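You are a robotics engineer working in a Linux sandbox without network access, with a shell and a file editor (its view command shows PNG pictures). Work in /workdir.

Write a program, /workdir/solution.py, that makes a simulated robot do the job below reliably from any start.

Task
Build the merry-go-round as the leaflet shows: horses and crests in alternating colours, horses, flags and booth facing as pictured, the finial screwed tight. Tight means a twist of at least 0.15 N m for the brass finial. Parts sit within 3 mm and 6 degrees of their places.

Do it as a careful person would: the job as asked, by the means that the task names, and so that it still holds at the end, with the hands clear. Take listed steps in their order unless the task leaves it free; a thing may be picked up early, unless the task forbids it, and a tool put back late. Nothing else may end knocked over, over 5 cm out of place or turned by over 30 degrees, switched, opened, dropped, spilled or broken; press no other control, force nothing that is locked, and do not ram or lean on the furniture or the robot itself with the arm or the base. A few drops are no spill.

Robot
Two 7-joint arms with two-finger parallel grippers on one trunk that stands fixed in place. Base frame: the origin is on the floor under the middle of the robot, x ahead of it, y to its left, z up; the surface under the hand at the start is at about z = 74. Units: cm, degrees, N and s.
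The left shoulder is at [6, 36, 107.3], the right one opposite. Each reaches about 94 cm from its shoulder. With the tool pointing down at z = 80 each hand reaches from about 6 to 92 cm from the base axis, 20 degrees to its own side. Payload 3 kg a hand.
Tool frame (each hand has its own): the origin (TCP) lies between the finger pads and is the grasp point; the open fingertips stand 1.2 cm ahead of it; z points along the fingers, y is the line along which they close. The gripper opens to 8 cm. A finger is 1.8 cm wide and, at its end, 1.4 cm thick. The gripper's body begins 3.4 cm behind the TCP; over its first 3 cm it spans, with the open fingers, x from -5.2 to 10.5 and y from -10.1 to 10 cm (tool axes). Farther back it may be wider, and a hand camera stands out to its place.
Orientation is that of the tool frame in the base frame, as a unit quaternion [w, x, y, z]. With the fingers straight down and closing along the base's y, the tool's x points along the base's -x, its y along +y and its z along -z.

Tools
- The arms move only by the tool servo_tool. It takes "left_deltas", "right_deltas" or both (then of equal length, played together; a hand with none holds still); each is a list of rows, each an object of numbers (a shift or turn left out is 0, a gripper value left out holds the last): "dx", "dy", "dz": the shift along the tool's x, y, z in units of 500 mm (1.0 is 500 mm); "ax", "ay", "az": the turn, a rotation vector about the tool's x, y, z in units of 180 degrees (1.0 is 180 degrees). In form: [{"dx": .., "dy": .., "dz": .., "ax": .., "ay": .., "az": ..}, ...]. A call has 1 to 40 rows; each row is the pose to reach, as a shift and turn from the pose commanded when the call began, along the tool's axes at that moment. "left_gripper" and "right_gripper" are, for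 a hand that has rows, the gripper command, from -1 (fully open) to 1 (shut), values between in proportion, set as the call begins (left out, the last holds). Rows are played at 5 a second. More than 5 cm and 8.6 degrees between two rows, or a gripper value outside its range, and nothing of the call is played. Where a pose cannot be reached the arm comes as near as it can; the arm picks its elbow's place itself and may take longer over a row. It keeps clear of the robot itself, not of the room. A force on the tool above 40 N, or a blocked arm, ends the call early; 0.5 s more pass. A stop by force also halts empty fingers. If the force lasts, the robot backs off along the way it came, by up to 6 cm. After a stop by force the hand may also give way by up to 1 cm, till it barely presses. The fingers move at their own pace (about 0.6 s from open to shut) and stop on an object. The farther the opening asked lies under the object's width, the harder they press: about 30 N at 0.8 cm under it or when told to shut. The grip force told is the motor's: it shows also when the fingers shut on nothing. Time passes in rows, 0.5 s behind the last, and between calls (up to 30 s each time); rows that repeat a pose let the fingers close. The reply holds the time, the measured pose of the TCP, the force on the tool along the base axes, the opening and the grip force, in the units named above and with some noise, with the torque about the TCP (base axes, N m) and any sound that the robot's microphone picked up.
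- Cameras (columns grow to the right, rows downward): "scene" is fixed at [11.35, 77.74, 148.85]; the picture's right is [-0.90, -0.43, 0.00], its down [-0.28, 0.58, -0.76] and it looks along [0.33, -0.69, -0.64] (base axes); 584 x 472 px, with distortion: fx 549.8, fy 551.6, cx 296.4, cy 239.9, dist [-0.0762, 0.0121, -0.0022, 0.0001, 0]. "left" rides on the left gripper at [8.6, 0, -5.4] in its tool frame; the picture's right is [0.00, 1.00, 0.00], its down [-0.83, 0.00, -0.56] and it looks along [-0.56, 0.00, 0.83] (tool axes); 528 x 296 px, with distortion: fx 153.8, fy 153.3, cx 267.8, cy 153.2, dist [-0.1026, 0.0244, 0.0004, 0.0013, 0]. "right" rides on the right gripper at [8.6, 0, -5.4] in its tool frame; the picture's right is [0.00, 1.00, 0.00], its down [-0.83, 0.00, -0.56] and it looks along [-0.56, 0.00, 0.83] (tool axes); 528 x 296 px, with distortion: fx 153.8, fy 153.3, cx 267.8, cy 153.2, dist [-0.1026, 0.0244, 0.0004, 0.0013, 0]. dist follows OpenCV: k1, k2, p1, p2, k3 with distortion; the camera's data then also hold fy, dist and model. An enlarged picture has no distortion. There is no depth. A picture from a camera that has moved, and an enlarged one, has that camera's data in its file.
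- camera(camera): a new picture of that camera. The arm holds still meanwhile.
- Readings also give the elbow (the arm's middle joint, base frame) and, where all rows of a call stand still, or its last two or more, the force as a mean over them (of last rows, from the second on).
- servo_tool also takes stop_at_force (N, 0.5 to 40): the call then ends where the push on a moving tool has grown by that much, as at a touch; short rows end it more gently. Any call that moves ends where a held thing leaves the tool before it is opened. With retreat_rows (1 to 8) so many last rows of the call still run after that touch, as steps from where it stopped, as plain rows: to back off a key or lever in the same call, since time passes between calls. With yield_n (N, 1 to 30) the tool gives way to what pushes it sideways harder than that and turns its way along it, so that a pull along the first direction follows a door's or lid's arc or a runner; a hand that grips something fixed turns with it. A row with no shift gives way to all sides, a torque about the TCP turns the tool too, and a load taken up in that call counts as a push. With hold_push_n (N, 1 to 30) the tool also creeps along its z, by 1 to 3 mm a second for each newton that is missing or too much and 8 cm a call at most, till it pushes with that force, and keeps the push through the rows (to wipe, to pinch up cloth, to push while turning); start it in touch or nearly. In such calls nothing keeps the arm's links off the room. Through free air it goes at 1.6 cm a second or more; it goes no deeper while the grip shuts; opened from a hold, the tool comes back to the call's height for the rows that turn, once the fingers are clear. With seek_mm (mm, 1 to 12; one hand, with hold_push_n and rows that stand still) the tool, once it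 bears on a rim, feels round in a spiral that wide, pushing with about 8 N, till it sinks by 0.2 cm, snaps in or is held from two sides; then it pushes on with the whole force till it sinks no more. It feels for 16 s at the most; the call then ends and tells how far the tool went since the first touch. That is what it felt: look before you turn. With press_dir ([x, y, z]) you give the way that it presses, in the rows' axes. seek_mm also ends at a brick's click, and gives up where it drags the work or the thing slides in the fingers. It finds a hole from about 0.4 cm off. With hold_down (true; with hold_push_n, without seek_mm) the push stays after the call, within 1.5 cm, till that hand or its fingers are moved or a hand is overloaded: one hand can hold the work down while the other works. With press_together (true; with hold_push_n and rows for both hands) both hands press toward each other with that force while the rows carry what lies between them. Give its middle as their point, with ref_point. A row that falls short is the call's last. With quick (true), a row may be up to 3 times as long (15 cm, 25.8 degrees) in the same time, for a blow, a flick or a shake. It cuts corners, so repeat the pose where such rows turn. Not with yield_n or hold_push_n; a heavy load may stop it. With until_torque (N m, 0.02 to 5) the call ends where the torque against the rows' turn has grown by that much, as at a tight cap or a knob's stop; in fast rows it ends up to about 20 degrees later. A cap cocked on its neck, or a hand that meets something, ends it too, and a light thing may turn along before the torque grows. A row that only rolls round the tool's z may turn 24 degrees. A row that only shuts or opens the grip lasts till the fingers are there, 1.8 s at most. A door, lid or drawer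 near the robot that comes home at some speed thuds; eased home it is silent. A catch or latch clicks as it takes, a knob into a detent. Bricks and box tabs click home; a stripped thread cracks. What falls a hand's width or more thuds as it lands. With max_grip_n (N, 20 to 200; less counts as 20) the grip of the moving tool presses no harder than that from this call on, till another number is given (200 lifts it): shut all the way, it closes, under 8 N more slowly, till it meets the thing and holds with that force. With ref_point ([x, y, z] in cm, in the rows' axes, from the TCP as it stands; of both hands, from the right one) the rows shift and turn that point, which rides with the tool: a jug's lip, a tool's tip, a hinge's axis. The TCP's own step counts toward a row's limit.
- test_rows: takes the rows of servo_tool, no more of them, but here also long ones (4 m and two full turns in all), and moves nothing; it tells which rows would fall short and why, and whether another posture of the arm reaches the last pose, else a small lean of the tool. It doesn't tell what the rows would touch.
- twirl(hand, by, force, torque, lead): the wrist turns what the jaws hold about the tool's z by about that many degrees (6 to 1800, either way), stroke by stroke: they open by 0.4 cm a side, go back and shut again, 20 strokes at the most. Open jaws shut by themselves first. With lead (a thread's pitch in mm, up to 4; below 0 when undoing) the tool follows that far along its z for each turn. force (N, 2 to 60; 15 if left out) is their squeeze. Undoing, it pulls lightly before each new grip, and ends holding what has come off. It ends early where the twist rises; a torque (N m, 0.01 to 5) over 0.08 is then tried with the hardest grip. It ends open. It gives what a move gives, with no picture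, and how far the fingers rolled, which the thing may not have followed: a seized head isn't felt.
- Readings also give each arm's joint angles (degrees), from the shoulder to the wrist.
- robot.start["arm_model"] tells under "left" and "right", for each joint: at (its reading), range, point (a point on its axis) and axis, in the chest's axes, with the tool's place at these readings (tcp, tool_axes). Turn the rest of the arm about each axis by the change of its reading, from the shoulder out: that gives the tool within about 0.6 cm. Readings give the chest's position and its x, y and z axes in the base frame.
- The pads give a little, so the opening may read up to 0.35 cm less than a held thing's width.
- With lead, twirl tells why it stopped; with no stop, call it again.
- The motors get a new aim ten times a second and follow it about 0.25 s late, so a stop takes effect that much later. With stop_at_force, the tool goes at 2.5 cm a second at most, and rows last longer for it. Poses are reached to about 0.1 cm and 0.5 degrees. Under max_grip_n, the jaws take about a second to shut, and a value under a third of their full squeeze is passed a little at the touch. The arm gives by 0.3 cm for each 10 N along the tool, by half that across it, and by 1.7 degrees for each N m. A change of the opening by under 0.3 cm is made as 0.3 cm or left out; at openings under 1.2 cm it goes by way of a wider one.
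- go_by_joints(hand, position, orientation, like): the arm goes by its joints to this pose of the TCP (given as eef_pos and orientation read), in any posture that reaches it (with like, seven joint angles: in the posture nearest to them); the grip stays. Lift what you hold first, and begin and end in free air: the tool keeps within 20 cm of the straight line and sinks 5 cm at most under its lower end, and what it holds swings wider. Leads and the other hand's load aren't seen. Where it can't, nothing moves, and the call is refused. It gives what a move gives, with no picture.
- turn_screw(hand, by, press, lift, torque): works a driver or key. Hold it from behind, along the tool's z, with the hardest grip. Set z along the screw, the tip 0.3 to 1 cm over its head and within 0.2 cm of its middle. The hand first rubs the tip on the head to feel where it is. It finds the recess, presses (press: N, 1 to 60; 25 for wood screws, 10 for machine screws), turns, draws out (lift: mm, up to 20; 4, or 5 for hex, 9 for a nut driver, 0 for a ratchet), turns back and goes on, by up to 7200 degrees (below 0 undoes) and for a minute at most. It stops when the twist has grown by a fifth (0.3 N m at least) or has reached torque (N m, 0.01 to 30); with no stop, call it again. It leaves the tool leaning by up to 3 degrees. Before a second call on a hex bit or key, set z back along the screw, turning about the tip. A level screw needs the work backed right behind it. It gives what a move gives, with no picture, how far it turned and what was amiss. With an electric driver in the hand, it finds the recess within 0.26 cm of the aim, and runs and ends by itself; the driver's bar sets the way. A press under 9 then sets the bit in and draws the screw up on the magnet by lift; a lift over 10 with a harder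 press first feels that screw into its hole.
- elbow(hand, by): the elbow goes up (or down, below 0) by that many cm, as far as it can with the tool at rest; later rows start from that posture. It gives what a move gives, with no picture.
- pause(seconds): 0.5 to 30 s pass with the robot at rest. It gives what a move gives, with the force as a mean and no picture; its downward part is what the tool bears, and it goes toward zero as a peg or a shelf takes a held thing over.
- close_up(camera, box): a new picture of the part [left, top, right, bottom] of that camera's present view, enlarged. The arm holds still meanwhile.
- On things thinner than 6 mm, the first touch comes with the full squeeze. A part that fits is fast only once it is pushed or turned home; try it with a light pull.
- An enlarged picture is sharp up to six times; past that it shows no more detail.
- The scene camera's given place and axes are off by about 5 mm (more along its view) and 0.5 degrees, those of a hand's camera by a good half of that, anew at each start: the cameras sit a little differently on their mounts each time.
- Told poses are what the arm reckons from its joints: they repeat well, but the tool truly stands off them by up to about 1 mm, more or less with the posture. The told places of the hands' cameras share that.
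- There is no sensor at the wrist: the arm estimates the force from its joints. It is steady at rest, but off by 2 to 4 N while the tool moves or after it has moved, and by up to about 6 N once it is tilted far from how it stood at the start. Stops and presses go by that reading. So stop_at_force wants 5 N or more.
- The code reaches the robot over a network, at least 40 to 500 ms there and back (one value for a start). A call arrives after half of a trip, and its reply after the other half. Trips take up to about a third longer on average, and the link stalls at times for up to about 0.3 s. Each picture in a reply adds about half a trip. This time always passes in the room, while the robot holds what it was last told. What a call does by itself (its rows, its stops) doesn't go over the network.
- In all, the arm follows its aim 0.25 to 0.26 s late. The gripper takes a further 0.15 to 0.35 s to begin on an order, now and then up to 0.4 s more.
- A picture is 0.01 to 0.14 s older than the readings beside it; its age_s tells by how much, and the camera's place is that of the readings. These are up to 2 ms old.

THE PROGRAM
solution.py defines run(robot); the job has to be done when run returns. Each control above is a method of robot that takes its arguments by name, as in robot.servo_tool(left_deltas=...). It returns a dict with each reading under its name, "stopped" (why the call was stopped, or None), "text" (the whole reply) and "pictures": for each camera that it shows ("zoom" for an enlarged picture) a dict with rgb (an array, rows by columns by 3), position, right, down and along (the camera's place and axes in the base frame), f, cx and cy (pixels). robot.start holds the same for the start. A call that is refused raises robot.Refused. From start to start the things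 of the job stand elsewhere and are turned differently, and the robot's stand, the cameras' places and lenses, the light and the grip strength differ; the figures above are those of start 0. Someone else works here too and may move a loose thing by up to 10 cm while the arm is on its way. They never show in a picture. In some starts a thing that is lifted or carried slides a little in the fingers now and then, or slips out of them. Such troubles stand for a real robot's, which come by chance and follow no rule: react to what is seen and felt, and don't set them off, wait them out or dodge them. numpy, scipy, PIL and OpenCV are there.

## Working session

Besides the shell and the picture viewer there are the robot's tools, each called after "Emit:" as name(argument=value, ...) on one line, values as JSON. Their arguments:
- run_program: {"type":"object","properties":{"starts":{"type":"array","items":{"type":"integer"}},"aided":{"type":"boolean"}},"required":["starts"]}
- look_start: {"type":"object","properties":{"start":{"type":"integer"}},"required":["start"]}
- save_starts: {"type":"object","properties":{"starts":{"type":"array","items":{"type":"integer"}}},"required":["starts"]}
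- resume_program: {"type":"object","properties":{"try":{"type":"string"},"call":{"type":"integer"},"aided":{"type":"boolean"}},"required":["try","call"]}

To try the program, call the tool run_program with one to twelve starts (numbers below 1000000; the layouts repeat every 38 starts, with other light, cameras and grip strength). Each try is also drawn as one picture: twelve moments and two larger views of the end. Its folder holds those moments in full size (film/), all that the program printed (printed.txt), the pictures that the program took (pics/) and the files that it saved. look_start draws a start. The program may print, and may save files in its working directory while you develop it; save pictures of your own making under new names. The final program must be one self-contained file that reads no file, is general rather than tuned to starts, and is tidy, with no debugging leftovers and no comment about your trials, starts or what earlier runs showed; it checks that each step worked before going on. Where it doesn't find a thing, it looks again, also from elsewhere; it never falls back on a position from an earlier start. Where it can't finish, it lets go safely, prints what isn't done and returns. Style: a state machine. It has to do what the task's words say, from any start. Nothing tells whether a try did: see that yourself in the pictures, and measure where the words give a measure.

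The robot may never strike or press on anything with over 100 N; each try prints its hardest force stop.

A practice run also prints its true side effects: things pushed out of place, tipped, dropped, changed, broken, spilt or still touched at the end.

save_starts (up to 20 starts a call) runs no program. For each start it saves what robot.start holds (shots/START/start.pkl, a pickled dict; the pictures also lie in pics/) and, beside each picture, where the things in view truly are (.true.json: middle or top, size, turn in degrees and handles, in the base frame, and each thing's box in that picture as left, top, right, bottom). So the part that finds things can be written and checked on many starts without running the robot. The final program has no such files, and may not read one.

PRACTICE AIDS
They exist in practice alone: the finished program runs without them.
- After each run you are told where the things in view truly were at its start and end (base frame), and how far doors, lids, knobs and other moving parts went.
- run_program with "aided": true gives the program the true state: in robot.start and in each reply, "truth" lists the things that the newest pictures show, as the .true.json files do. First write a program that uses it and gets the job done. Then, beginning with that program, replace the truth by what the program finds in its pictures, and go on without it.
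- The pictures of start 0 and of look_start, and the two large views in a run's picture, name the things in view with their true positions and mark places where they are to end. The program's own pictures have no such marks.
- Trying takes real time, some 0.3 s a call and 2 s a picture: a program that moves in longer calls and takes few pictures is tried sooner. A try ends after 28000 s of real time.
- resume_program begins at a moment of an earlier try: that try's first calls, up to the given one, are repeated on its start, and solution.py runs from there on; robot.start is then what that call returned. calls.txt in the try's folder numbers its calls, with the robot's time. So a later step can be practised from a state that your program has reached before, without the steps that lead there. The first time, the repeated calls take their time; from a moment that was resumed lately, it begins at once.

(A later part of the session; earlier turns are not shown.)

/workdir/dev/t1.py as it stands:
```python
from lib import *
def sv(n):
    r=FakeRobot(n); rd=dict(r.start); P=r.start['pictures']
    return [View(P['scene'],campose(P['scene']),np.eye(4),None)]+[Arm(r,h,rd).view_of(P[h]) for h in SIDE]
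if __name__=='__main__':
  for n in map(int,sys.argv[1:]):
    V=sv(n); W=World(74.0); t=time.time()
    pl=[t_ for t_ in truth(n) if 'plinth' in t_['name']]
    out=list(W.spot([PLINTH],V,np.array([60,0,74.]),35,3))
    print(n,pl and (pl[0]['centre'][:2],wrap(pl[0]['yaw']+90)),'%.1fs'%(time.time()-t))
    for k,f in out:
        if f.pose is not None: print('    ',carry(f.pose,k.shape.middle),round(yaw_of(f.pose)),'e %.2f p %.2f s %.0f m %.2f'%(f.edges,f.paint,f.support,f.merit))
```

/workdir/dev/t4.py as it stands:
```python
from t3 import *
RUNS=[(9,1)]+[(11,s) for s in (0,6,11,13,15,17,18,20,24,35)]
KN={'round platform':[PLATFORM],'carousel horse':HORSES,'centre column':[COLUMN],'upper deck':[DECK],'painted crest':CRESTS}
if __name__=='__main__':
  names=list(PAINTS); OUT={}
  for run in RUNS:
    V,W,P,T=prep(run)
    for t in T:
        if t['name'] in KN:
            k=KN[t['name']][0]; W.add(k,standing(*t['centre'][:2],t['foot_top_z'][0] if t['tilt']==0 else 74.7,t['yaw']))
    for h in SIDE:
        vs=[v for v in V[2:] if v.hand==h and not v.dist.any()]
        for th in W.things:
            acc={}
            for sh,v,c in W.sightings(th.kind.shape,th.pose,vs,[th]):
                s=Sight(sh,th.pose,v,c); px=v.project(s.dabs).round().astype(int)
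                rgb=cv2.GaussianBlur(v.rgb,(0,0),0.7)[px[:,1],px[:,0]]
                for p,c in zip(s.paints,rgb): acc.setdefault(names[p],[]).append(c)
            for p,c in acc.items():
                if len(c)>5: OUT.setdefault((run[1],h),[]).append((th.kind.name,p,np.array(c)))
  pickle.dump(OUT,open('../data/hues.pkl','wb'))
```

```bash
cd /workdir; cat src/20_fit.py
```

```text
# ---------------------------------------------------------------- pictures

FAINT_EDGE = 0.025


def hues(rgb):
    log = np.log(rgb.astype(np.float32) + 8)
    return log[..., ::2] - log[..., 1:2]


class View:
    """A picture with its lens, the pose of the hand that took it, and the camera's mount."""

    def __init__(self, picture, tool, mount, gap, cast=(0.0, 0.0)):
        self.rgb = np.ascontiguousarray(picture["rgb"])
        self.tool, self.mount, self.gap, self.cast = tool, mount, gap, np.float32(cast)
        self.focal = np.array([picture["f"], picture.get("fy", picture["f"])], float)
        self.centre = np.array([picture["cx"], picture["cy"]], float) - 0.5
        self.dist = np.array(picture.get("dist", np.zeros(5)), float)
        self.size = np.array(self.rgb.shape[1::-1])

    @property
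    def camera(self):
        return self.tool @ self.mount

    @cached_property
    def log(self):
        return np.log(cv2.GaussianBlur(self.rgb.astype(np.float32), (0, 0), 0.6) + 20)

    @cached_property
    def pyramid(self):
        """At halving sizes: two channels for the way that edges run, then one for each paint."""
        smooth = cv2.GaussianBlur(self.log, (0, 0), 0.6)
        grey = smooth.mean(2, keepdims=True)
        smooth = np.concatenate([grey, 1.7 * (smooth - grey)], axis=2)
        gx, gy = (cv2.Sobel(smooth, -1, *order, scale=0.125) for order in ((1, 0), (0, 1)))
        xx, xy, yy = (gx * gx).sum(2), (gx * gy).sum(2), (gy * gy).sum(2)
        edges = np.stack([xx - yy, 2 * xy], -1) / (xx + yy + 2 * FAINT_EDGE ** 2)[..., None]
        hue = hues(cv2.GaussianBlur(self.rgb, (0, 0), 0.7)) - self.cast
        off = np.stack([np.min([((hue - np.float32(h)) ** 2).sum(2) for h in samples], axis=0)
                        for samples in PAINTS.values()], -1)
        likeness = np.exp((off.min(2, keepdims=True) - off) / 0.02)
        levels = [np.concatenate([edges, likeness / likeness.sum(2, keepdims=True)], axis=2)]
        while len(levels) < 6:
            levels.append(cv2.pyrDown(levels[-1]))
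        return levels

    def scale(self, point):
        """Pixels for each centimetre at a point."""
        return self.focal[0] / max(norm(carry(inv(self.camera), point)), 1.0)

    def level(self, point, blur):
        return int(np.clip(np.round(np.log2(max(blur * self.scale(point), 1))), 0, 5))

    def feature(self, level, pixels, channels):
        image = self.pyramid[level]
        column, row = np.moveaxis(np.rint(pixels / 2 ** level).astype(int), -1, 0)
        return image[np.clip(row, 0, len(image) - 1), np.clip(column, 0, image.shape[1] - 1), channels]

    def project(self, points):
        in_camera = carry(inv(self.camera), points)
        flat = in_camera[..., :2] / np.maximum(in_camera[..., 2:], 1e-3)
        if self.dist.any():
            k1, k2, p1, p2, _ = self.dist
            x, y = flat[..., 0], flat[..., 1]
            r2 = np.minimum(x * x + y * y, 6.0)
            gain = 1 + k1 * r2 + k2 * r2 * r2
            flat = np.stack([x * gain + 2 * p1 * x * y + p2 * (r2 + 2 * x * x),
                             y * gain + 2 * p2 * x * y + p1 * (r2 + 2 * y * y)], -1)
        return flat * self.focal + self.centre

    def frames(self, points, margin=3):
        pixels = self.project(points)
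        return ((pixels >= margin) & (pixels <= self.size - 1 - margin)).all(-1)

    def shows(self, points, triangles):
        """Which points are in the picture and not behind one of the triangles."""
        shown = self.frames(points)
        if shown.any() and len(triangles):
            to_camera = inv(self.camera)
            shown[shown] = ~hidden(carry(to_camera, points[shown]), carry(to_camera, triangles))
        return shown

    def sample(self, pixels):
        return cv2.remap(self.log, pixels.astype(np.float32), None, cv2.INTER_LINEAR,
                         borderMode=cv2.BORDER_REPLICATE)


def hidden(points, triangles):
    """Which points lie behind a triangle, all given in the camera's frame."""
    flat, corners = points[:, :2] / points[:, 2:], triangles[..., :2] / np.maximum(triangles[..., 2:], 1e-3)
    triangles = triangles[((corners.max(1) >= flat.min(0)) & (corners.min(1) <= flat.max(0))).all(1)]
    planes = np.cross(np.roll(triangles, -1, axis=1), np.roll(triangles, -2, axis=1))
    volume = (triangles[:, 0] * planes[:, 0]).sum(1)
    usable = np.abs(volume) > 1e-6
    planes = (planes[usable] / volume[usable, None, None]).astype(np.float32)
    nearer = (points - 0.06 * unit(points)).astype(np.float32)
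    u, v, w = (nearer @ planes[:, k].T for k in range(3))
    return ((np.minimum(np.minimum(u, v), w) > -1e-6) & (u + v + w > 1)).any(1)


# ---------------------------------------------------------------- fitting shapes to pictures

class Sight:
    """What a view shows of a shape at a pose: spots along its edges, and dabs of its paint."""

    STEP = 0.5

    def __init__(self, shape, pose, view, cover, spacing=4.0):
        self.view, self.pose = view, pose
        ends = carry(pose, shape.ends)
        rays = unit(ends.mean(1) - view.camera[:3, 3])
        facing = (shape.normals @ pose[:3, :3].T * rays[:, None]).sum(2) < 0
        weight = np.where(facing.all(1), shape.crease, facing.any(1))
        length = np.linalg.norm(np.diff(view.project(ends), axis=1)[:, 0], axis=1)
        counts = ((weight > 0) & (length > 0.7)) * np.clip(np.round(length / spacing), 1, 150).astype(int)
        edge = np.repeat(np.arange(len(counts)), counts)
        share = (np.arange(len(edge)) - np.repeat(np.cumsum(counts) - counts, counts) + 0.5) / counts[edge]
        along = ends[edge, 1] - ends[edge, 0]
        points = np.concatenate([ends[edge, 0] + share[:, None] * along, carry(pose, shape.dabs)])
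        shown = view.shows(points, np.concatenate([carry(pose, shape.triangles), cover]))
        on_edge, on_dab = shown[:len(edge)], shown[len(edge):]
        self.spots, self.dabs = points[:len(edge)][on_edge], points[len(edge):][on_dab]
        self.weight = (weight[edge] * np.minimum(length[edge] / counts[edge] / spacing, 1))[on_edge]
        self.paints = shape.paints[on_dab]
        self.pixels = view.project(self.spots)
        self.along = unit(view.project(self.spots + 0.01 * unit(along[on_edge])) - self.pixels)
        self.across = self.along[:, ::-1] * (-1, 1)

    def moves(self, points, poses):
        """How the points' pixels change as the shape takes each of these poses."""
        local = carry(inv(self.pose), points)
        return np.array([self.view.project(carry(pose, local)) for pose in poses]) - self.view.project(points)

    def match(self, nudged, steps, blur):
        """Sums of edge and paint likeness for steps in the parameters that nudge the pose so."""
        view, count = self.view, len(self.spots)
        points = np.concatenate([self.spots, self.dabs])
        if not len(points):
            return np.zeros((2, len(steps)))
        pixels = view.project(points) + np.tensordot(steps, self.moves(points, nudged) / NUDGE, 1)
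        level = view.level(points.mean(0), blur)
        x, y = self.across.T
        edges = (view.feature(level, pixels[:, :count], 0) @ (self.weight * (x * x - y * y))
                 + view.feature(level, pixels[:, :count], 1) @ (self.weight * 2 * x * y))
        paint = view.feature(max(level - 1, 0), pixels[:, count:], 2 + self.paints).sum(1)
        return np.array([edges * max(1, 2 ** level / 2.5), paint])

    def scan(self, reach):
        """Measures how strong an edge runs at each offset across the spots."""
        self.offsets = np.arange(-reach - 3, reach + 3.01, self.STEP)
        across = self.pixels[:, None] + self.offsets[:, None] * self.across[:, None]
        profile = sum(self.view.sample(across + side * self.along[:, None]) for side in (-1.5, 0, 1.5)) / 3
        slope = gaussian_filter1d(profile, 1.0, axis=1, order=1, mode="nearest") / self.STEP
        grey = slope.mean(2, keepdims=True)
        self.strength = np.sqrt(grey[..., 0] ** 2 + 3 * ((slope - grey) ** 2).sum(2))

    def nearest_edges(self, expected, width):
        """For each spot the offset of a clear edge near the expected one, and its clearness."""
        strength = self.strength
        peak = np.zeros(strength.shape, bool)
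        peak[:, 1:-1] = (strength[:, 1:-1] > strength[:, :-2]) & (strength[:, 1:-1] >= strength[:, 2:])
        clear = peak * strength ** 2 / (strength ** 2 + FAINT_EDGE ** 2)
        merit = clear * np.sqrt(strength) / (1 + ((self.offsets - expected[:, None]) / width) ** 2)
        rows, best = np.arange(len(peak)), np.clip(merit.argmax(1), 1, peak.shape[1] - 2)
        low, top, high = (strength[rows, best + k] for k in (-1, 0, 1))
        between = np.clip(0.5 * (low - high) / np.minimum(low - 2 * top + high, -1e-9), -0.5, 0.5)
        return self.offsets[best] + self.STEP * between, clear[rows, best]


NUDGE = 1e-3
RANDOM = np.random.default_rng(0)


@dataclass
class Fit:
    """Parameters that put a shape on its picture, with the shares of edges and paint that agree."""
    values: np.ndarray = None
    edges: float = 0.0
    paint: float = 0.0
    support: float = 0.0
    pose: np.ndarray = None

    @property
    def merit(self):
        return (self.edges + 0.5 * self.paint) * self.support / (self.support + 10)

    @property
    def is_sure(self):
        return self.edges > 0.62 and self.merit > 0.9

    @property
    def is_fair(self):
        return self.edges > 0.42 and self.merit > 0.62


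def best(fits):
    return max(fits, key=lambda found: found.merit, default=Fit())


class Problem:
    """Shapes seen in views, as (shape, view, cover), whose poses follow from some parameters."""

    def __init__(self, sightings, poses_for, spread):
        self.sightings, self.poses_for, self.spread = sightings, poses_for, np.array(spread, float)

    def sights(self, values, spacing):
        """Each sight, with its poses for a small change of each parameter."""
        nudged = zip(*(self.poses_for(values + NUDGE * step) for step in np.eye(len(values))))
        return [(Sight(shape, pose, view, cover, spacing), poses)
                for (shape, view, cover), pose, poses in zip(self.sightings, self.poses_for(values), nudged)]

    def best_step(self, values, steps, blur, penalty=0.0):
        sights = self.sights(values, 6.0)
        edges, paint = sum(sight.match(nudged, steps, blur) for sight, nudged in sights)
        scores = (edges / (sum(sight.weight.sum() for sight, _ in sights) + 15)
                  + 0.6 * paint / (sum(len(sight.dabs) for sight, _ in sights) + 3) - penalty)
        return values + steps[scores.argmax()], float(scores.max())

    def search(self, values, spread):
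        """Narrows down on the best match by ever smaller random steps."""
        shape, view, _ = self.sightings[0]
        scale = view.scale(carry(self.poses_for(values)[0], shape.middle))
        spread = np.array(spread, float)
        while True:
            blur = 0.4 * norm(spread * np.repeat([1, np.radians(shape.radius) / 2], 3))
            steps = RANDOM.normal(size=(500, 6)) * spread * (np.arange(500) > 0)[:, None]
            values, _ = self.best_step(values, steps, blur, 0.003 * (((values + steps) / self.spread) ** 2).sum(1))
            spread *= 0.5
            if blur * scale < 2:
                return values

    def adjust(self, values, reaches=(4, 2.5, 2)):
        """Draws the spots onto the edges near them by robust least squares."""
        for reach in reaches:
            sights = [(sight, nudged) for sight, nudged in self.sights(values, 4.0) if len(sight.spots)]
            if not sights:
                return Fit(values)
            slopes = np.concatenate([(s.moves(s.spots, nudged) * s.across).sum(2).T / NUDGE for s, nudged in sights])
            sights = [sight for sight, _ in sights]
            weight = np.concatenate([sight.weight for sight in sights])
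            cuts = np.cumsum([len(sight.spots) for sight in sights])[:-1]
            for sight in sights:
                sight.scan(reach)
            step = np.zeros(len(values))
            for width in reach / 2 * np.linspace(1, 0.5, 5):
                expected = slopes @ step
                offset, clear = np.concatenate(
                    [s.nearest_edges(e, width) for s, e in zip(sights, np.split(expected, cuts))], axis=1)
                trust = 0.5 * weight * clear / (1 + ((offset - expected) / (0.6 * width)) ** 2) ** 2
                step = np.linalg.solve(slopes.T @ (slopes * trust[:, None]) + np.diag(self.spread ** -2),
                                       slopes.T @ (trust * offset) - values / self.spread ** 2)
            values = values + step
        agreeing = (weight * clear * (np.abs(offset - slopes @ step) < 1)).sum()
        paint = np.concatenate([s.view.feature(0, s.view.project(s.dabs), 2 + s.paints) for s in sights])
        return Fit(values, agreeing / weight.sum(), paint.sum() / max(len(paint), 1), weight.sum())


def posing(sightings, pose, spread, frame=None):
    """The problem of one shape's pose, which may be off by a spread in the axes of a frame."""
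    frame = shift(*carry(pose, sightings[0][0].middle)) if frame is None else frame
    local = inv(frame) @ pose
    return Problem(sightings, lambda values: [frame @ twist(values) @ local] * len(sightings), spread)


def fit(sightings, pose, spread, frame=None, tries=2):
    """The best fit from the given pose and from searches round it."""
    if not sightings:
        return Fit()
    problem, start = posing(sightings, pose, spread, frame), np.zeros(6)
    fits = [problem.adjust(start)]
    while len(fits) <= tries and (len(fits) == 1 or max(f.edges for f in fits) < 0.7):
        fits.append(problem.adjust(problem.search(start, problem.spread)))
    found = best(fits)
    found.pose = problem.poses_for(found.values)[0]
    return found
```

```bash
cd /workdir; cat src/30_arm.py src/50_plan.py src/60_job.py
```

```text
# ---------------------------------------------------------------- arms

SIDE = {"left": 1, "right": -1}
MOUNT = shift(8.6, 0, -5.5) @ turn(y=-34.2) @ turn(z=90)
ROW_UNITS = np.array([50.0, 50.0, 50.0, 180.0, 180.0, 180.0])


def finger_boxes(gap):
    """Rounded boxes in the tool's frame, as (pose, half sizes, radius)."""
    pieces = ((0.9, 0.0, 1.42, -0.8, 1.29, 0.45), (1.05, 0.65, 2.15, -2.0, -0.5, 0.2),
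              (1.05, 0.5, 2.75, -3.6, -1.8, 0.2))
    return [(shift(0, side * (gap + y0 + y1) / 2, (z0 + z1) / 2), (x, (y1 - y0) / 2, (z1 - z0) / 2), radius)
            for side in (1, -1) for x, y0, y1, z0, z1, radius in pieces]


PALM = [(shift(z=-5.5), (2.3, 10.2, 2.1), 0.5), (shift(z=-8.25), (3.1, 10.2, 2.25), 0.5),
        (shift(-4.0, 0, -6.2), (1.2, 1.6, 1.8), 0.1)]
BRACKETS = [(shift(9.2, 0, -6.55) @ turn(y=-34.2), (1.15, 1.15, 2.15), 0.1),
            (shift(5.4, 0, -8.3) @ turn(y=-21), (3.0, 0.9, 0.9), 0.1),
            (shift(z=-17), (4.6, 4.6, 7.2), 2.0), (shift(0, 4.5, -13.5), (3.0, 4.5, 2.5), 1.0)]


def box_shape(boxes):
    return joined(prism(centred(2 * x, 2 * y), -z, z).at(pose) for pose, (x, y, z), _ in boxes)


@lru_cache
def hand_triangles(gap):
    return box_shape(finger_boxes(gap) + PALM).triangles


def pad_shape(gap):
    """The finger pads, whose edges show where the camera sits on the hand."""
    arc = ring(0.5, 12)[:4] + (0.4, 0.79)
    pad = prism(np.array(mirrored([(0.9, -0.44), *arc])), -gap / 2 - 0.925, -gap / 2 - 0.012, crease=0)
    seam = line([(0.45, gap / 2 + 0.925), (-0.79, gap / 2 + 0.925)], 0.9, closed=False)
    pad = pad.at(turn(x=90)) + seam.at(turn(y=90))
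    shanks = box_shape([box for box in finger_boxes(gap) if box[0][2, 3] < 0])
    return pad + pad.at(np.diag([1.0, -1.0, 1.0, 1.0])) + Shape(shanks.triangles)


def between(start, end, step, angle, long_way=False):
    """Poses from one to another, easing in and out, no farther apart than a step and an angle."""
    qz, qw = Rotation.from_matrix(end[:3, :3] @ start[:3, :3].T).as_quat()[2:]
    yaw = wrap(np.degrees(2 * np.arctan2(qz, qw)))
    lean = untwist(turn(z=-yaw) @ end @ inv(start))[3:]
    if long_way:
        yaw -= np.copysign(360, yaw)
    travel = end[:3, 3] - start[:3, 3]
    count = int(np.ceil(max(norm(travel) / step, (abs(yaw) + norm(lean)) / angle, 1)))
    speeds = np.r_[0.4, np.ones(count - 1), 0.6] if count > 1 else np.ones(1)
    poses = []
    for share in np.cumsum(speeds) / speeds.sum():
        pose = turn(z=share * yaw) @ turn(*(share * lean)) @ start
        pose[:3, 3] = start[:3, 3] + share * travel
        poses.append(pose)
    return poses


class Chain:
    """An arm's joints, to tell beforehand where it can go."""

    def __init__(self, model, chest):
        self.at, self.range = np.array(model["at"]), np.array(model["range"])
        self.points, self.axes = np.array(model["point"]), unit(np.array(model["axis"]))
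        self.rest = shift(*model["tcp"])
        self.rest[:3, :3] = Rotation.from_matrix(np.array(model["tool_axes"]).T).as_matrix()
        self.chest = chest

    def forward(self, joints):
        """The tool's pose, and a point on each joint's axis with that axis."""
        frame, points, axes = self.chest, [], []
        for point, axis, angle in zip(self.points, self.axes, joints - self.at):
            points.append(carry(frame, point))
            axes.append(frame[:3, :3] @ axis)
            step = turn(*(axis * angle))
            step[:3, 3] = point - step[:3, :3] @ point
            frame = frame @ step
        return frame @ self.rest, np.array(points), np.array(axes)

    def follow(self, pose, joints):
        """The joint angles for a pose that the least motion leads to, or None."""
        low, high = self.range.T
        for _ in range(12):
            tool, points, axes = self.forward(joints)
            error = np.r_[(pose[:3, 3] - tool[:3, 3]) / 30, np.radians(untwist(pose @ inv(tool))[3:])]
            if norm(error) < 0.005:
                return joints
            jacobian = np.c_[np.cross(axes, tool[:3, 3] - points) / 30, axes].T
            for _ in range(2):
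                change = np.degrees(jacobian.T @ np.linalg.solve(jacobian @ jacobian.T + 1e-3 * np.eye(6), error))
                jacobian[:, ((joints <= low) & (change < 0)) | ((joints >= high) & (change > 0))] = 0
            joints = np.clip(joints + np.clip(change, -15, 15), low, high)
        return None

    def strain(self, joints):
        """Grows from zero as joints near their limits or the arm stretches out."""
        slack = np.minimum(joints - self.range[:, 0], self.range[:, 1] - joints)
        slack[3] = min(2 * slack[3], (joints[3] - 30) / 2)
        return float((np.maximum(1 - slack / 20, 0) ** 2).sum())

    def trace(self, poses, joints):
        """The joint angles at each pose of a path, or None if the arm cannot follow it."""
        postures = []
        for pose in poses:
            joints = self.follow(pose, joints)
            if joints is None:
                return None
            postures.append(joints)
        return postures


class Arm:
    """One arm with its gripper and camera."""

    def __init__(self, robot, name, readings):
        self.robot, self.name, self.readings = robot, name, readings
        chest = shift(*readings["chest position"])
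        chest[:3, :3] = np.array(readings["chest axes"]).T
        self.chain = Chain(robot.start["arm_model"][name], chest)
        self.lens = robot.start["pictures"][name]
        self.mount, self.cast = MOUNT, (0.0, 0.0)
        self.aim = self.pose

    def read(self, key):
        return np.array(self.readings[f"{self.name}_{key}"], float)

    @property
    def pose(self):
        pose = shift(*self.read("eef_pos"))
        pose[:3, :3] = Rotation.from_quat(np.roll(self.read("orientation"), -1)).as_matrix()
        return pose

    @property
    def joints(self):
        return self.read("joint angles")

    @property
    def gap(self):
        return float(self.read("finger_gap"))

    def call(self, control, **arguments):
        reply = getattr(self.robot, control)(**arguments)
        self.readings.update(reply)
        return reply

    def act(self, control, **arguments):
        """Calls a control that moves the arm in its own way."""
        reply = self.call(control, hand=self.name, **arguments)
        self.aim = self.pose
        return reply

    def play(self, poses, gap=None, **options):
        """Sends poses as rows, which count from the last aim; tells why it stopped early, if it did."""
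        while poses:
            steps = [untwist(inv(self.aim) @ pose) for pose in poses[:40]]
            count = next((i for i, step in enumerate(steps) if norm(step[3:]) > 165), len(steps))
            options[f"{self.name}_deltas"] = [
                dict(zip(("dx", "dy", "dz", "ax", "ay", "az"), (step / ROW_UNITS).tolist())) for step in steps[:count]]
            if gap is not None:
                options[f"{self.name}_gripper"] = float(np.clip(1 - gap / 4, -1, 1))
            stopped = self.call("servo_tool", **options)["stopped"]
            aim, poses = poses[count - 1], poses[count:]
            self.aim = aim if not stopped and near(aim, self.pose, 0.12, 0.6) else self.pose
            if stopped or not near(aim, self.pose, 0.8, 4):
                return stopped or "fell short"
        return None

    def move(self, *stops, step=2.0, angle=6.0, **options):
        """Goes straight from stop to stop and comes to rest."""
        poses = [self.aim]
        for stop in stops:
            poses += between(poses[-1], stop, step, angle)
        return self.play(poses[1:] + poses[-1:], **options)

    def set_gap(self, gap, **options):
        return self.play([self.aim] * 3, gap=gap, **options)

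    def view_of(self, picture):
        """The camera's axes are told more finely than the tool's."""
        tool = self.pose
        axes = np.c_[picture["right"], picture["down"], picture["along"]]
        tool[:3, :3] = Rotation.from_matrix(axes @ MOUNT[:3, :3].T).as_matrix()
        return View(picture, tool, self.mount, self.gap, self.cast)

    def look(self):
        return self.view_of(self.call("camera", camera=self.name)["pictures"][self.name])

    def look_closely(self, points, margin=1.15):
        """An enlarged picture that holds these points of the base frame."""
        wide = View(self.lens, self.pose, self.mount, self.gap)
        pixels = np.clip(wide.project(np.reshape(points, (-1, 3))), 0, wide.size)
        low, high = pixels.min(0), pixels.max(0)
        half = wide.size / 2 * np.clip(margin * ((high - low) / wide.size).max(), 1 / 6, 0.8)
        middle = np.clip((low + high) / 2, half, wide.size - half)
        box = np.round(np.r_[middle - half, middle + half]).astype(int).tolist()
        return self.view_of(self.call("close_up", camera=self.name, box=box)["pictures"]["zoom"])


# ---------------------------------------------------------------- planning

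class Room:
    """Tells how far a hand, its wrist and its load keep from the things round them."""

    FAR = 3.0

    def __init__(self, world, without=()):
        things = [thing for thing in world.things if thing.kind is not MAT and thing not in without]
        clouds = [(thing.skin, 1.0 if thing.kind is LEAFLET else 0.0) for thing in things] + [(world.clutter, 0.7)]
        self.points = np.concatenate([cloud for cloud, _ in clouds])
        self.padding = np.concatenate([np.full(len(cloud), padding) for cloud, padding in clouds])
        self.tree, self.level = cKDTree(self.points), world.level

    def of_balls(self, middles, radius):
        distance, index = self.tree.query(middles, distance_upper_bound=radius + self.FAR)
        gaps = distance - np.r_[self.padding, 0][index]
        return min(gaps.min(), (middles[:, 2] - self.level(middles)).min()) - radius

    def of_hand(self, tool, gap):
        local = carry(inv(tool), self.points)
        close = (np.abs(local - (3, 0, -11)) < np.add((9, 10.5, 13), self.FAR)).all(1)
        local, padding, least = local[close], self.padding[close], self.FAR
        for pose, half, radius in finger_boxes(gap) + PALM + BRACKETS:
            core = np.subtract(half, radius)
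            outside = np.abs((local - pose[:3, 3]) @ pose[:3, :3]) - core
            gaps = np.linalg.norm(np.maximum(outside, 0), axis=1) + np.minimum(outside.max(1), 0) - padding
            corners = carry(tool @ pose, CORNERS * core)
            least = min(least, gaps.min(initial=np.inf) - radius, (corners[:, 2] - self.level(corners)).min() - radius)
        return least

    def of_wrist(self, chain, joints):
        points = chain.forward(joints)[1]
        return self.of_balls(points[4] + np.outer((0, 0.2, 0.4), points[3] - points[4]), 6.5)

    def of_load(self, shape, pose):
        return self.of_balls(carry(pose, shape.skin), 0.0)


CORNERS = grid((-1, 1), (-1, 1), (-1, 1))


def drawn_back(tool, by):
    return tool @ shift(z=-by)


@dataclass
class Path:
    """Poses of the tool with the arm's joints at each."""
    poses: list
    postures: list
    strain: float = 0.0

    def on_to(self, chain, *stops):
        """This path continued through stops, turning whichever way round suits the wrist; or None."""
        path = self
        for stop in stops:
            if near(path.poses[-1], stop, 0.01, 0.05):
                continue
            options = []
            for long_way in (False, True):
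                leg = between(path.poses[-1], stop, 3.5, 7.5, long_way)
                postures = chain.trace(leg, path.postures[-1])
                if postures:
                    strain = chain.strain(postures[-1]) + 0.2 * long_way
                    options.append(Path(path.poses + leg, path.postures + postures, max(path.strain, strain)))
                    if strain < 0.2:
                        break
            if not options:
                return None
            path = min(options, key=lambda option: option.strain)
        return path


def find_route(world, arm, goal, gap, load=None):
    """The lowest way to a pose that keeps clear of everything."""
    room = Room(world, [load])

    def clearance(tool):
        spare = room.of_hand(tool, gap)
        return spare if load is None else min(spare, room.of_load(load.kind.shape, tool @ load.local))

    ends = [(tool, clearance(tool)) for tool in (arm.aim, goal)]

    def is_clear(tool, joints):
        wanted = min(1.5, *(spare - 0.2 + 0.05 * apart(tool, end)[0] for end, spare in ends))
        return clearance(tool) >= wanted and room.of_wrist(arm.chain, joints) > 0

    for lift, back, inward in sorted(product((0, 2, 4, 7, 11, 16, 22), (0, 6), (0, 10)), key=sum):
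        first, last = drawn_back(arm.aim, back), drawn_back(goal, back)
        height = max(first[2, 3], last[2, 3]) + lift
        high = [shift(-inward, 0, height - tool[2, 3]) @ tool for tool in (first, last)]
        path = Path([arm.aim], [arm.joints]).on_to(arm.chain, first, *high, last, goal)
        if path and all(map(is_clear, path.poses[1:], path.postures[1:])):
            return path.poses[1:] + [goal]
    return None


def viewpoint(point, distance, yaw, lean=0.0):
    """The tool's pose for its camera to look at a point from a distance."""
    camera = pointing_down(0, 0, 0, yaw, lean) @ MOUNT
    return shift(*(point - camera[:3, 3] - distance * camera[:3, 2])) @ camera @ inv(MOUNT)


def ball(middle, radius):
    return middle + radius * np.r_[np.eye(3), -np.eye(3)]


# ---------------------------------------------------------------- the job

class State(Enum):
    FIND_PLINTH = auto()
    CALIBRATE = auto()
    SURVEY = auto()
    DONE = auto()


class Job:
    def __init__(self, robot):
        self.robot, readings = robot, dict(robot.start)
        self.arms = [Arm(robot, name, readings) for name in SIDE]
        self.world = World(74.0)
        self.plinth = None

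    def run(self, state=State.FIND_PLINTH):
        while state is not State.DONE:
            state = getattr(self, state.name.lower())()

    def travel(self, arm, goal, gap=None):
        route = find_route(self.world, arm, goal, max(arm.gap, gap or 0))
        if route is None:
            print("no route", arm.name, goal[:3, 3], yaw_of(goal))
            return False
        stopped = arm.play(route, gap)
        if stopped:
            print("stopped", stopped)
        return not stopped

    def park(self, arm):
        return self.travel(arm, pointing_down(48, 50 * SIDE[arm.name], 102))

    def find_plinth(self):
        pictures = self.robot.start["pictures"]
        views = [scene_view(pictures["scene"])] + [arm.view_of(pictures[arm.name]) for arm in self.arms]
        found = max((found for _, found in self.world.spot([PLINTH], views, np.array([60, 0, 74.0]), 35, 3)),
                    key=lambda found: found.merit)
        self.plinth = self.world.add(PLINTH, standing(*found.pose[:2, 3], 74.0, yaw_of(found.pose)))
        self.world.add(LEAFLET, standing(*(self.plinth.middle[:2] + (17, 0)), 74.0, -90))
        return State.CALIBRATE

    def calibrate(self):
        self.park(self.arms[1])
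        for arm in self.arms:
            views, world = [], self.world
            for yaw in np.array([55, -10, -85]) * SIDE[arm.name]:
                self.travel(arm, viewpoint(self.plinth.middle, 24, yaw), 5.0)
                views.append(arm.look_closely(self.plinth.skin, 1.1))
            pads = pad_shape(arm.gap)
            pad_view = arm.look_closely(carry(arm.pose, pads.ends))
            middle = self.plinth.middle
            for yaw in np.array([-55, 0, 55]) * SIDE[arm.name]:
                centre = middle + (-1, 30 * SIDE[arm.name], 0)
                self.travel(arm, viewpoint(centre, 32, yaw), 8.0)
                arm.look_closely(centre + grid((-16, 16), (-16, 16), (0,)), 1.0)
                arm.look()
            self.park(arm)
        return State.DONE


def scene_view(picture):
    camera = shift(*picture["position"])
    camera[:3, :3] = Rotation.from_matrix(np.c_[picture["right"], picture["down"], picture["along"]]).as_matrix()
    return View(picture, camera, np.eye(4), None)


def run(robot):
    Job(robot).run()
```

```bash
cd /workdir; cat src/40_world.py; cat dev/lib.py dev/tail0.py dev/t6.py
```

```text
# ---------------------------------------------------------------- what stands where

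# By how much a pose may be off, as shifts and turns in the base axes.
ROUGH = (0.6, 0.6, 0.15, 1.5, 1.5, 8)
CLOSE = (0.3, 0.3, 0.1, 1.0, 1.0, 3)


@dataclass(eq=False)
class Thing:
    """A thing that has been seen. Its carrier, if any, is an arm or another thing."""
    kind: Kind
    local: np.ndarray
    carrier: object = None

    @property
    def pose(self):
        return self.local if self.carrier is None else self.carrier.pose @ self.local

    @pose.setter
    def pose(self, pose):
        self.local = pose if self.carrier is None else inv(self.carrier.pose) @ pose

    @property
    def middle(self):
        return carry(self.pose, self.kind.shape.middle)

    @property
    def skin(self):
        return carry(self.pose, self.kind.shape.skin)

    def pass_to(self, carrier):
        pose, self.carrier = self.pose, carrier
        self.pose = pose

    def rides_on(self, carrier):
        return self is carrier or self.carrier is carrier or (
            isinstance(self.carrier, Thing) and self.carrier.rides_on(carrier))


class World:
    """The table and all that has been seen on it."""

    def __init__(self, table):
        self.table = table
        self.things = []
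        self.clutter = np.zeros((0, 3))

    def add(self, kind, pose):
        self.things.append(Thing(kind, pose))
        return self.things[-1]

    def all_of(self, *kinds):
        return [thing for thing in self.things if thing.kind in kinds]

    def level(self, points):
        """The height of the table or the mat under each point."""
        flat = np.array(points, float)[..., :2]
        heights = np.full(flat.shape[:-1], self.table)
        for mat in self.all_of(MAT):
            inside = np.abs((flat - mat.pose[:2, 3]) @ mat.pose[:2, :2]).max(-1) < MAT_SIDE / 2
            heights = np.where(inside, self.table + MAT_HEIGHT, heights)
        return heights

    def cover(self, view, middle, radius, without=()):
        """The triangles that may stand between a camera and a ball."""
        eye = view.camera[:3, 3]
        ray, triangles = middle - eye, [carry(view.tool, hand_triangles(view.gap))] if view.gap is not None else []
        for thing in self.things:
            share = np.clip((thing.middle - eye) @ ray / (ray @ ray), 0, 1)
            in_line = norm(eye + share * ray - thing.middle) < thing.kind.shape.radius + radius
            if in_line and thing.kind is not MAT and thing not in without:
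                triangles.append(carry(thing.pose, thing.kind.shape.triangles))
        return np.concatenate([np.zeros((0, 3, 3)), *triangles])

    def sightings(self, shape, pose, views, without=()):
        """The views that may show a shape, each with what may hide it."""
        middle = carry(pose, shape.middle)
        return [(shape, view, self.cover(view, middle, shape.radius + 1, without)) for view in views
                if view.frames(middle, -0.7 * shape.radius * view.scale(middle))]

    def measure(self, shape, pose, views, spread, without=(), **options):
        return fit(self.sightings(shape, pose, views, without), pose, spread, **options)

    def paint_peaks(self, shape, rest, views, centre, reach):
        """The places round a centre where a shape's paints are best matched, with their scores."""
        step = max(shape.radius / 12, 0.25)
        rim, half = int(shape.radius / step) + 2, int(reach / step)
        axis = step * np.arange(-half - rim, half + rim + 1)
        places = (grid(axis, axis) + centre[:2]).reshape(len(axis), len(axis), 2)
        ground, marks = self.level(places), carry(rest, shape.dabs)

        @lru_cache(None)
        def layer(paint, height):
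            points = np.dstack([places, ground + height * step])
            total, weight = 0.0, 0.5
            for view in views:
                seen = view.frames(points) * view.scale(centre)
                total += seen * view.feature(view.level(centre, 0.7 * step), view.project(points), 2 + paint)
                weight += seen
            return total / weight

        def score(yaw):
            cells = np.rint(carry(turn(z=yaw), marks) / step).astype(int) + (rim, rim, 0)
            shares = [np.mean([layer(paint, z)[x:x + 2 * half + 1, y:y + 2 * half + 1]
                               for x, y, z in cells[shape.paints == paint]], axis=0) for paint in set(shape.paints)]
            return np.exp(np.log(np.array(shares) + 0.1).mean(0)) - 0.1

        scores = np.max([score(yaw) for yaw in range(0, 360, 15)], axis=0)
        peaks = (scores >= maximum_filter(scores, 9)) & (scores > 0.2)
        return list(zip(scores[peaks], places[rim:-rim, rim:-rim][peaks]))

    def settle(self, kind, rest, place, views):
        """The best fit of a thing that rests near a place, turned any way."""
        shape, base = kind.shape, shift(*place, float(self.level(place)))
        sightings = self.sightings(shape, base @ rest, views)
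        if not sightings:
            return Fit()
        slack = max(shape.radius / 10, 0.35)
        spread = np.array([slack, slack, 0.2, 2.0, 2.0, 8]) / np.repeat([1, max(shape.radius / 8, 1)], 3)
        steps = RANDOM.normal(size=(300, 6)) * spread * (1, 1, 0, 0, 0, 1)
        trials = []
        for yaw in np.arange(0, kind.period if tilt_of(rest) < 1 else 360, 2.5 * spread[5]):
            problem = posing(sightings, base @ turn(z=yaw) @ rest, spread)
            values, score = problem.best_step(np.zeros(6), steps, slack / 2)
            trials.append((score, problem.poses_for(values)[0]))
        trials.sort(key=lambda trial: -trial[0])
        spread *= 0.5, 0.5, 1, 1, 1, 0.5
        found = best(fit(sightings, pose, spread, tries=1) for _, pose in trials[:3])
        middle = shift(*carry(found.pose, shape.middle))
        return best([found, fit(sightings, middle @ turn(z=180) @ inv(middle) @ found.pose, spread, tries=1)])

    def recognise(self, kinds, pose, views, without=()):
        """Which of several kinds of one form has the paint that is seen at a pose."""
        return max(kinds, key=lambda kind: self.measure(kind.shape, pose, views, [0.01] * 6, without, tries=0).paint)

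    def is_taken(self, place):
        return any(np.linalg.norm(thing.skin[:, :2] - place[:2], axis=1).min() < 0.6
                   for thing in self.things if thing.kind not in (MAT, LEAFLET))

    def gather(self, kinds, views, centre, reach, count=1):
        """Adds so many things of one form from round a centre, as far as they are seen."""
        added, doubtful = [], []

        def add(found):
            if len(added) < count and not self.is_taken(carry(found.pose, kinds[0].shape.middle)):
                added.append(self.add(self.recognise(kinds, found.pose, views), found.pose))

        for rest in kinds[0].rests():
            peaks = [(score, place, kind) for kind in kinds if len(added) < count
                     for score, place in self.paint_peaks(kind.shape, rest, views, centre, reach)]
            peaks.sort(key=lambda peak: -peak[0])
            free = (peak for peak in peaks if len(added) < count and not self.is_taken(peak[1]))
            for _, place, kind in islice(free, 2 * (count - len(added)) + 2):
                found = self.settle(kind, rest, place, views)
                if found.is_sure:
                    add(found)
                elif found.is_fair:
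                    doubtful.append(found)
        for found in sorted(doubtful, key=lambda found: -found.merit):
            add(found)
        return added


def find_cast(views, plinth):
    """By how much a camera's hues are off, from the plinth's paints."""
    offsets, usual = [], np.array([samples[0] for samples in PAINTS.values()])
    for view in views:
        sight = Sight(PLINTH.shape, plinth.pose, view, np.zeros((0, 3, 3)))
        columns, rows = np.rint(view.project(sight.dabs)).astype(int).T
        offsets.extend(hues(view.rgb[rows, columns]) - usual[sight.paints])
    return np.median(offsets, axis=0)


def find_mount(world, plinth, views, pad_view):
    """Fits where a camera sits on its hand, together with the plinth's pose. Changes the views."""
    pads = [(pad_shape(pad_view.gap), pad_view, np.zeros((0, 3, 3)))]
    seen = fit(pads, pad_view.tool, (0.3, 0.3, 0.3, 0.1, 0.1, 0.1), tries=4).pose
    mount = inv(seen) @ pad_view.camera
    for view in (*views, pad_view):
        view.mount = mount
    sightings = world.sightings(PLINTH.shape, plinth.pose, views, [plinth])
    start = fit(sightings, plinth.pose, (0.5, 0.5, 0.4, 0.1, 0.1, 1.5)).pose

    def poses_for(values):
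        poses = [start @ twist(values[:6])] * len(views) + [pad_view.tool]
        return [view.camera @ inv(twist(values[6:])) @ inv(view.camera) @ pose
                for view, pose in zip((*views, pad_view), poses)]

    spread = (0.3, 0.3, 0.3, 0.05, 0.05, 1, 0.15, 0.15, 0.15, 0.4, 0.4, 0.4)
    found = Problem(sightings + pads, poses_for, spread).adjust(np.zeros(12), (6, 4, 2.5, 2))
    found.pose = start @ twist(found.values[:6])
    return mount @ twist(found.values[6:]), found
import glob,pickle,sys,json,time
src=''.join(open(f).read() for f in sorted(glob.glob('/workdir/src/*.py')))
open('/tmp/libsrc.py','w').write(src)
exec(compile(src,'/tmp/libsrc.py','exec'))
np.set_printoptions(precision=2,suppress=True,linewidth=200)
sys.path.insert(0,'/workdir/dev')
from show import mont
NOM=shift(8.6,0,-5.4)@turn(y=-34.2)@turn(z=90)
def campose(c):
    T=np.eye(4); M=np.c_[c['right'],c['down'],c['along']]; u,_,v=np.linalg.svd(M); T[:3,:3]=u@v; T[:3,3]=c['position']; return T
def M7():
    p=pickle.load(open('/workdir/data/plinth_final.pkl','rb'))
    return {h:NOM@twist(np.array([p[f'm{h}{i}'] for i in range(6)])) for h in ('left','right')}
def mkview(d,mount=None):
    if 'tool' in d: tool=d['tool'].copy()
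    else:
        tool=campose(d['pic'])@inv(NOM); tool[:3,3]=d['p']
    return View(d['pic'],tool,MOUNT if mount is None else mount,d['gap'])
def overlay(view,items,sc=2,cover=None,colour=(0,255,255)):
    im=cv2.resize(view.rgb,None,fx=sc,fy=sc,interpolation=cv2.INTER_CUBIC)
    for shape,pose in items:
        s=Sight(shape,pose,view,np.zeros((0,3,3)) if cover is None else cover,4.0/sc)
        for u in s.pixels:
            x,y=np.round((u+0.5)*sc-0.5).astype(int); im[y:y+1,x:x+1]=colour
    return im
class FakeRobot:
    def __init__(s,n): s.start=pickle.load(open(f'/workdir/shots/{n}/start.pkl','rb'))
def truth(n):
    out=[]
    for c in ('scene','left','right'):
        for t in json.load(open(f'/workdir/shots/{n}/pics/000_{c}.true.json'))['things']:
            if not any(u['centre']==t['centre'] for u in out): out.append(t)
    return out
def rundir(run):
    return glob.glob(f'/workdir/runs/{run[0]:03d}_start{run[1]}')[0] if isinstance(run,tuple) else glob.glob(f'/workdir/runs/{run:03d}_*')[0]
def loadviews(run):
    d=rundir(run); out=[]
    for r in pickle.load(open(d+'/views.pkl','rb')):
        v=View({**r['pic'],'rgb':cv2.imdecode(r['png'],1)},r['tool'],r['mount'],r['gap'],r.get('cast',(0,0))); v.hand=r['hand']; v.joints=r['joints']; out.append(v)
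    return out


import pickle, time
np.set_printoptions(precision=2,suppress=True,linewidth=200)
VIEWS=[]
_view_of=Arm.view_of
def view_of(self,picture):
    v=_view_of(self,picture); v.n=len(VIEWS)
    pic={k:picture[k] for k in ('f','fy','cx','cy','dist') if k in picture}
    VIEWS.append(dict(hand=self.name,pic=pic,png=cv2.imencode('.png',v.rgb)[1],tool=v.tool,gap=v.gap,mount=v.mount,joints=self.joints))
    return v
Arm.view_of=view_of
_travel=Job.travel
def travel(self,arm,goal,gap=None):
    t=time.process_time(); r=_travel(self,arm,goal,gap)
    print(arm.name,goal[:3,3],'err',untwist(inv(goal)@arm.pose),'J',arm.joints.round(),'%.1f'%(time.process_time()-t),arm.readings['clock'])
    return r
Job.travel=travel
def run(robot):
    job=Job(robot)
    try:
        job.run()
        extra(job)
    finally: pickle.dump(VIEWS,open('views.pkl','wb'))
def extra(job): pass
from t4 import *
_settle=World.settle; LOG=[]
def settle(self,kind,rest,place,views):
    f=_settle(self,kind,rest,place,views); LOG.append((kind,f)); return f
World.settle=settle
def survey(run,verbose=False):
    V,W,P,T=prep(run,False); c=P.middle; t=time.time()
    for h,k in (('left',2),('right',12)):
        cast=find_cast(V[k:k+3],P)
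        for v in V:
            if v.hand==h: v.cast=np.float32(cast); v.__dict__.pop('pyramid',None)
    f=W.measure(LEAFLET.shape,standing(c[0]+19,c[1],74,-90),[v for v in V[2:] if v.dist.any()],(3,5,0.2,0.3,0.3,7),tries=6); W.add(LEAFLET,f.pose)
    s='%2d leaf %.2f'%(run[1],f.edges)
    for side,vs,fams in ((1,V[6:12],([MAT],[PLATFORM],[CANOPY],HORSES)),(-1,V[16:22],([MAT],[DECK],[COLUMN],CRESTS,[FLAG],[BOOTH],[FINIAL]))):
        centre=c+(-1,30*side,-2)
        for fam in fams:
            LOG.clear(); want={HORSES[0]:6,CRESTS[0]:6,FLAG:2}.get(fam[0],1)
            got=W.gather(fam,vs,centre,12 if fam[0] is MAT else 24,want)
            used=[f for k,f in LOG if any(f.pose is g.pose for g in got)]; rest=[f for k,f in LOG if f.pose is not None and not any(f is u for u in used) and not any(norm(carry(f.pose,k.shape.middle)-g.middle)<0.5 and apart(f.pose,g.pose)[1]<10 for g in got)]
            s+=' |%s%s'%(fam[0].name.split()[-1][:4],'' if len(got)==want else ' MISS%d'%(want-len(got)))
            if used: w=min(used,key=lambda f:f.merit); s+=' %.2f/%.2f'%(w.edges,w.paint)
            if rest: w=best(rest); s+='(%.2f/%.2f)'%(w.edges,w.paint)
            if len(fam)>1: s+=' %d'%sum(g.kind is fam[0] for g in got)
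            for g in got:
                if tilt_of(g.pose)>20: s+=' LIES'
                if fam[0] in (PLATFORM,DECK,COLUMN,HORSES[0],CRESTS[0]):
                    d=min(T,key=lambda t:norm(g.middle-t['centre']))
                    if norm(g.middle-d['centre'])>0.35 or abs(wrap(yaw_of(g.pose)-d['yaw'],g.kind.period))>4: s+=' OFF%s%d'%((g.middle-d['centre']).round(1),wrap(yaw_of(g.pose)-d['yaw'],g.kind.period))
            if verbose:
                for k,f in LOG: print(k.name,carry(f.pose,k.shape.middle),round(yaw_of(f.pose)),round(tilt_of(f.pose)),'%.2f %.2f'%(f.edges,f.paint))
    print(s,'%.0fs'%(time.time()-t))
    return V,W,P
if __name__=='__main__':
    ims=[]
    for run in RUNS:
        if len(sys.argv)>1 and str(run[1]) not in sys.argv[1:]: continue
        V,W,P=survey(run,len(sys.argv)==2)
        pickle.dump([(t.kind.name,t.pose) for t in W.things],open(f'../data/world{run[1]}.pkl','wb'))
        ims.append(overlay(V[16],[(t.kind.shape,t.pose) for t in W.things],1.2)[::-1,::-1])
    mont(ims,3,1,'../pics/a.png')
```

```bash
cd /workdir; cat dev/t3.py dev/t4.py dev/show.py; ls runs data
```

```text
from lib import *
from t1 import sv
def prep(run,verbose=True):
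    V=loadviews(run); n=int(rundir(run).split('start')[-1])%38
    W=World(74.0); T=truth(n); pl=[t for t in T if 'plinth' in t['name']][0]
    P=W.add(PLINTH,standing(pl['centre'][0]+0.3,pl['centre'][1]-.3,74,pl['yaw']+1)@shift(0,1.7,0))
    for h,k in (('left',2),('right',12)):
        t=time.time(); m,f=find_mount(W,P,V[k:k+3],V[k+3])
        for v in V:
            if v.hand==h: v.mount=m
        if verbose: print(h,untwist(inv(MOUNT)@m),carry(f.pose,PLINTH.shape.middle),yaw_of(f.pose).__round__(2),round(tilt_of(f.pose),2),'e %.2f p %.2f'%(f.edges,f.paint),'%.1fs'%(time.time()-t))
    P.pose=f.pose
    return V,W,P,T
if __name__=='__main__':
    V,W,P,T=prep(int(sys.argv[1])); c=P.middle
    def show(k,f):
        if f.pose is None: return
        m=carry(f.pose,k.shape.middle); d=min(T,key=lambda t:norm(m-t['centre']))
        print('  %-12s'%k.name,m,'yaw %4.0f tilt %3.0f e %.2f p %.2f s %4.0f m %.2f'%(yaw_of(f.pose),tilt_of(f.pose),f.edges,f.paint,f.support,f.merit),(d['name'],(m-d['centre']).round(2),round(wrap(yaw_of(f.pose)-d['yaw'],k.period))) if norm(m-d['centre'])<2 else '')
    t=time.time()
    f=W.measure(LEAFLET.shape,standing(c[0]+19,c[1],74,-90),[v for v in V[2:] if v.dist.any()],(3,5,0.2,0.3,0.3,7),tries=6); show(LEAFLET,f); W.add(LEAFLET,f.pose)
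    for side,vs,fams in ((1,V[6:12],([PLATFORM],[CANOPY],HORSES)),(-1,V[16:22],([DECK],[COLUMN],CRESTS,[FLAG],[BOOTH],[FINIAL]))):
        centre=c+(-1,30*side,-2)
        o=max((f for k,f in W.spot([MAT],vs,centre,12,2)),key=lambda f:f.merit); show(MAT,o); W.add(MAT,o.pose)
        for fam in fams:
            t=time.time(); want={HORSES[0]:6,CRESTS[0]:6,FLAG:2}.get(fam[0],1)
            for k,f in W.spot(fam,vs,centre,24,want+3,fallen=fam[0] in (BOOTH,FINIAL)):
                show(k,f)
                if f.merit>0.75: W.add(k,f.pose)
            print('%.1fs'%(time.time()-t))
    mont([overlay(v,[(t.kind.shape,t.pose) for t in W.things],1.5)[::-1,::-1] for v in V[6:12:2]+V[16:22:2]],2,1,'../pics/a.png')
from t3 import *
RUNS=[(9,1)]+[(11,s) for s in (0,6,11,13,15,17,18,20,24,35)]
KN={'round platform':[PLATFORM],'carousel horse':HORSES,'centre column':[COLUMN],'upper deck':[DECK],'painted crest':CRESTS}
if __name__=='__main__':
  names=list(PAINTS); OUT={}
  for run in RUNS:
    V,W,P,T=prep(run)
    for t in T:
        if t['name'] in KN:
            k=KN[t['name']][0]; W.add(k,standing(*t['centre'][:2],t['foot_top_z'][0] if t['tilt']==0 else 74.7,t['yaw']))
    for h in SIDE:
        vs=[v for v in V[2:] if v.hand==h and not v.dist.any()]
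        for th in W.things:
            acc={}
            for sh,v,c in W.sightings(th.kind.shape,th.pose,vs,[th]):
                s=Sight(sh,th.pose,v,c); px=v.project(s.dabs).round().astype(int)
                rgb=cv2.GaussianBlur(v.rgb,(0,0),0.7)[px[:,1],px[:,0]]
                for p,c in zip(s.paints,rgb): acc.setdefault(names[p],[]).append(c)
            for p,c in acc.items():
                if len(c)>5: OUT.setdefault((run[1],h),[]).append((th.kind.name,p,np.array(c)))
  pickle.dump(OUT,open('../data/hues.pkl','wb'))
import sys,pickle,cv2,numpy as np
def mont(ims,cols,sc,out,labels=None,gamma=0.75):
    ims=[cv2.resize(i,None,fx=sc,fy=sc,interpolation=cv2.INTER_CUBIC) for i in ims]
    h=max(i.shape[0] for i in ims); w=max(i.shape[1] for i in ims)
    W=np.zeros((h*((len(ims)+cols-1)//cols),w*cols,3),np.uint8)
    for k,i in enumerate(ims):
        i=(255*(i/255.)**gamma).astype(np.uint8).copy()
        if labels: cv2.putText(i,str(labels[k]),(4,14),0,0.5,(255,0,255),1)
        W[k//cols*h:k//cols*h+i.shape[0],k%cols*w:k%cols*w+i.shape[1]]=i
    cv2.imwrite(out,W[:,:,::-1])
if __name__=='__main__':
    D=pickle.load(open(sys.argv[1],'rb')); idx=[int(a) for a in sys.argv[4:]]
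    mont([D[i]['pic']['rgb'][::-1,::-1] for i in idx],int(sys.argv[2]),float(sys.argv[3]),'pics/a.png',idx)
data:
d7.pkl
d8.pkl
hues.pkl
plinth_cam.pkl
plinth_final.pkl
plinth_tcp.pkl
world0.pkl
world1.pkl
world11.pkl
world13.pkl
world15.pkl
world17.pkl
world18.pkl
world20.pkl
world24.pkl
world35.pkl
world6.pkl

runs:
003_start7
004_start3
005_start3
006_start3
007_start7
008_start7
009_start1
010_start1
011_start0
011_start11
011_start13
011_start15
011_start17
011_start18
011_start20
011_start24
011_start35
011_start6
```

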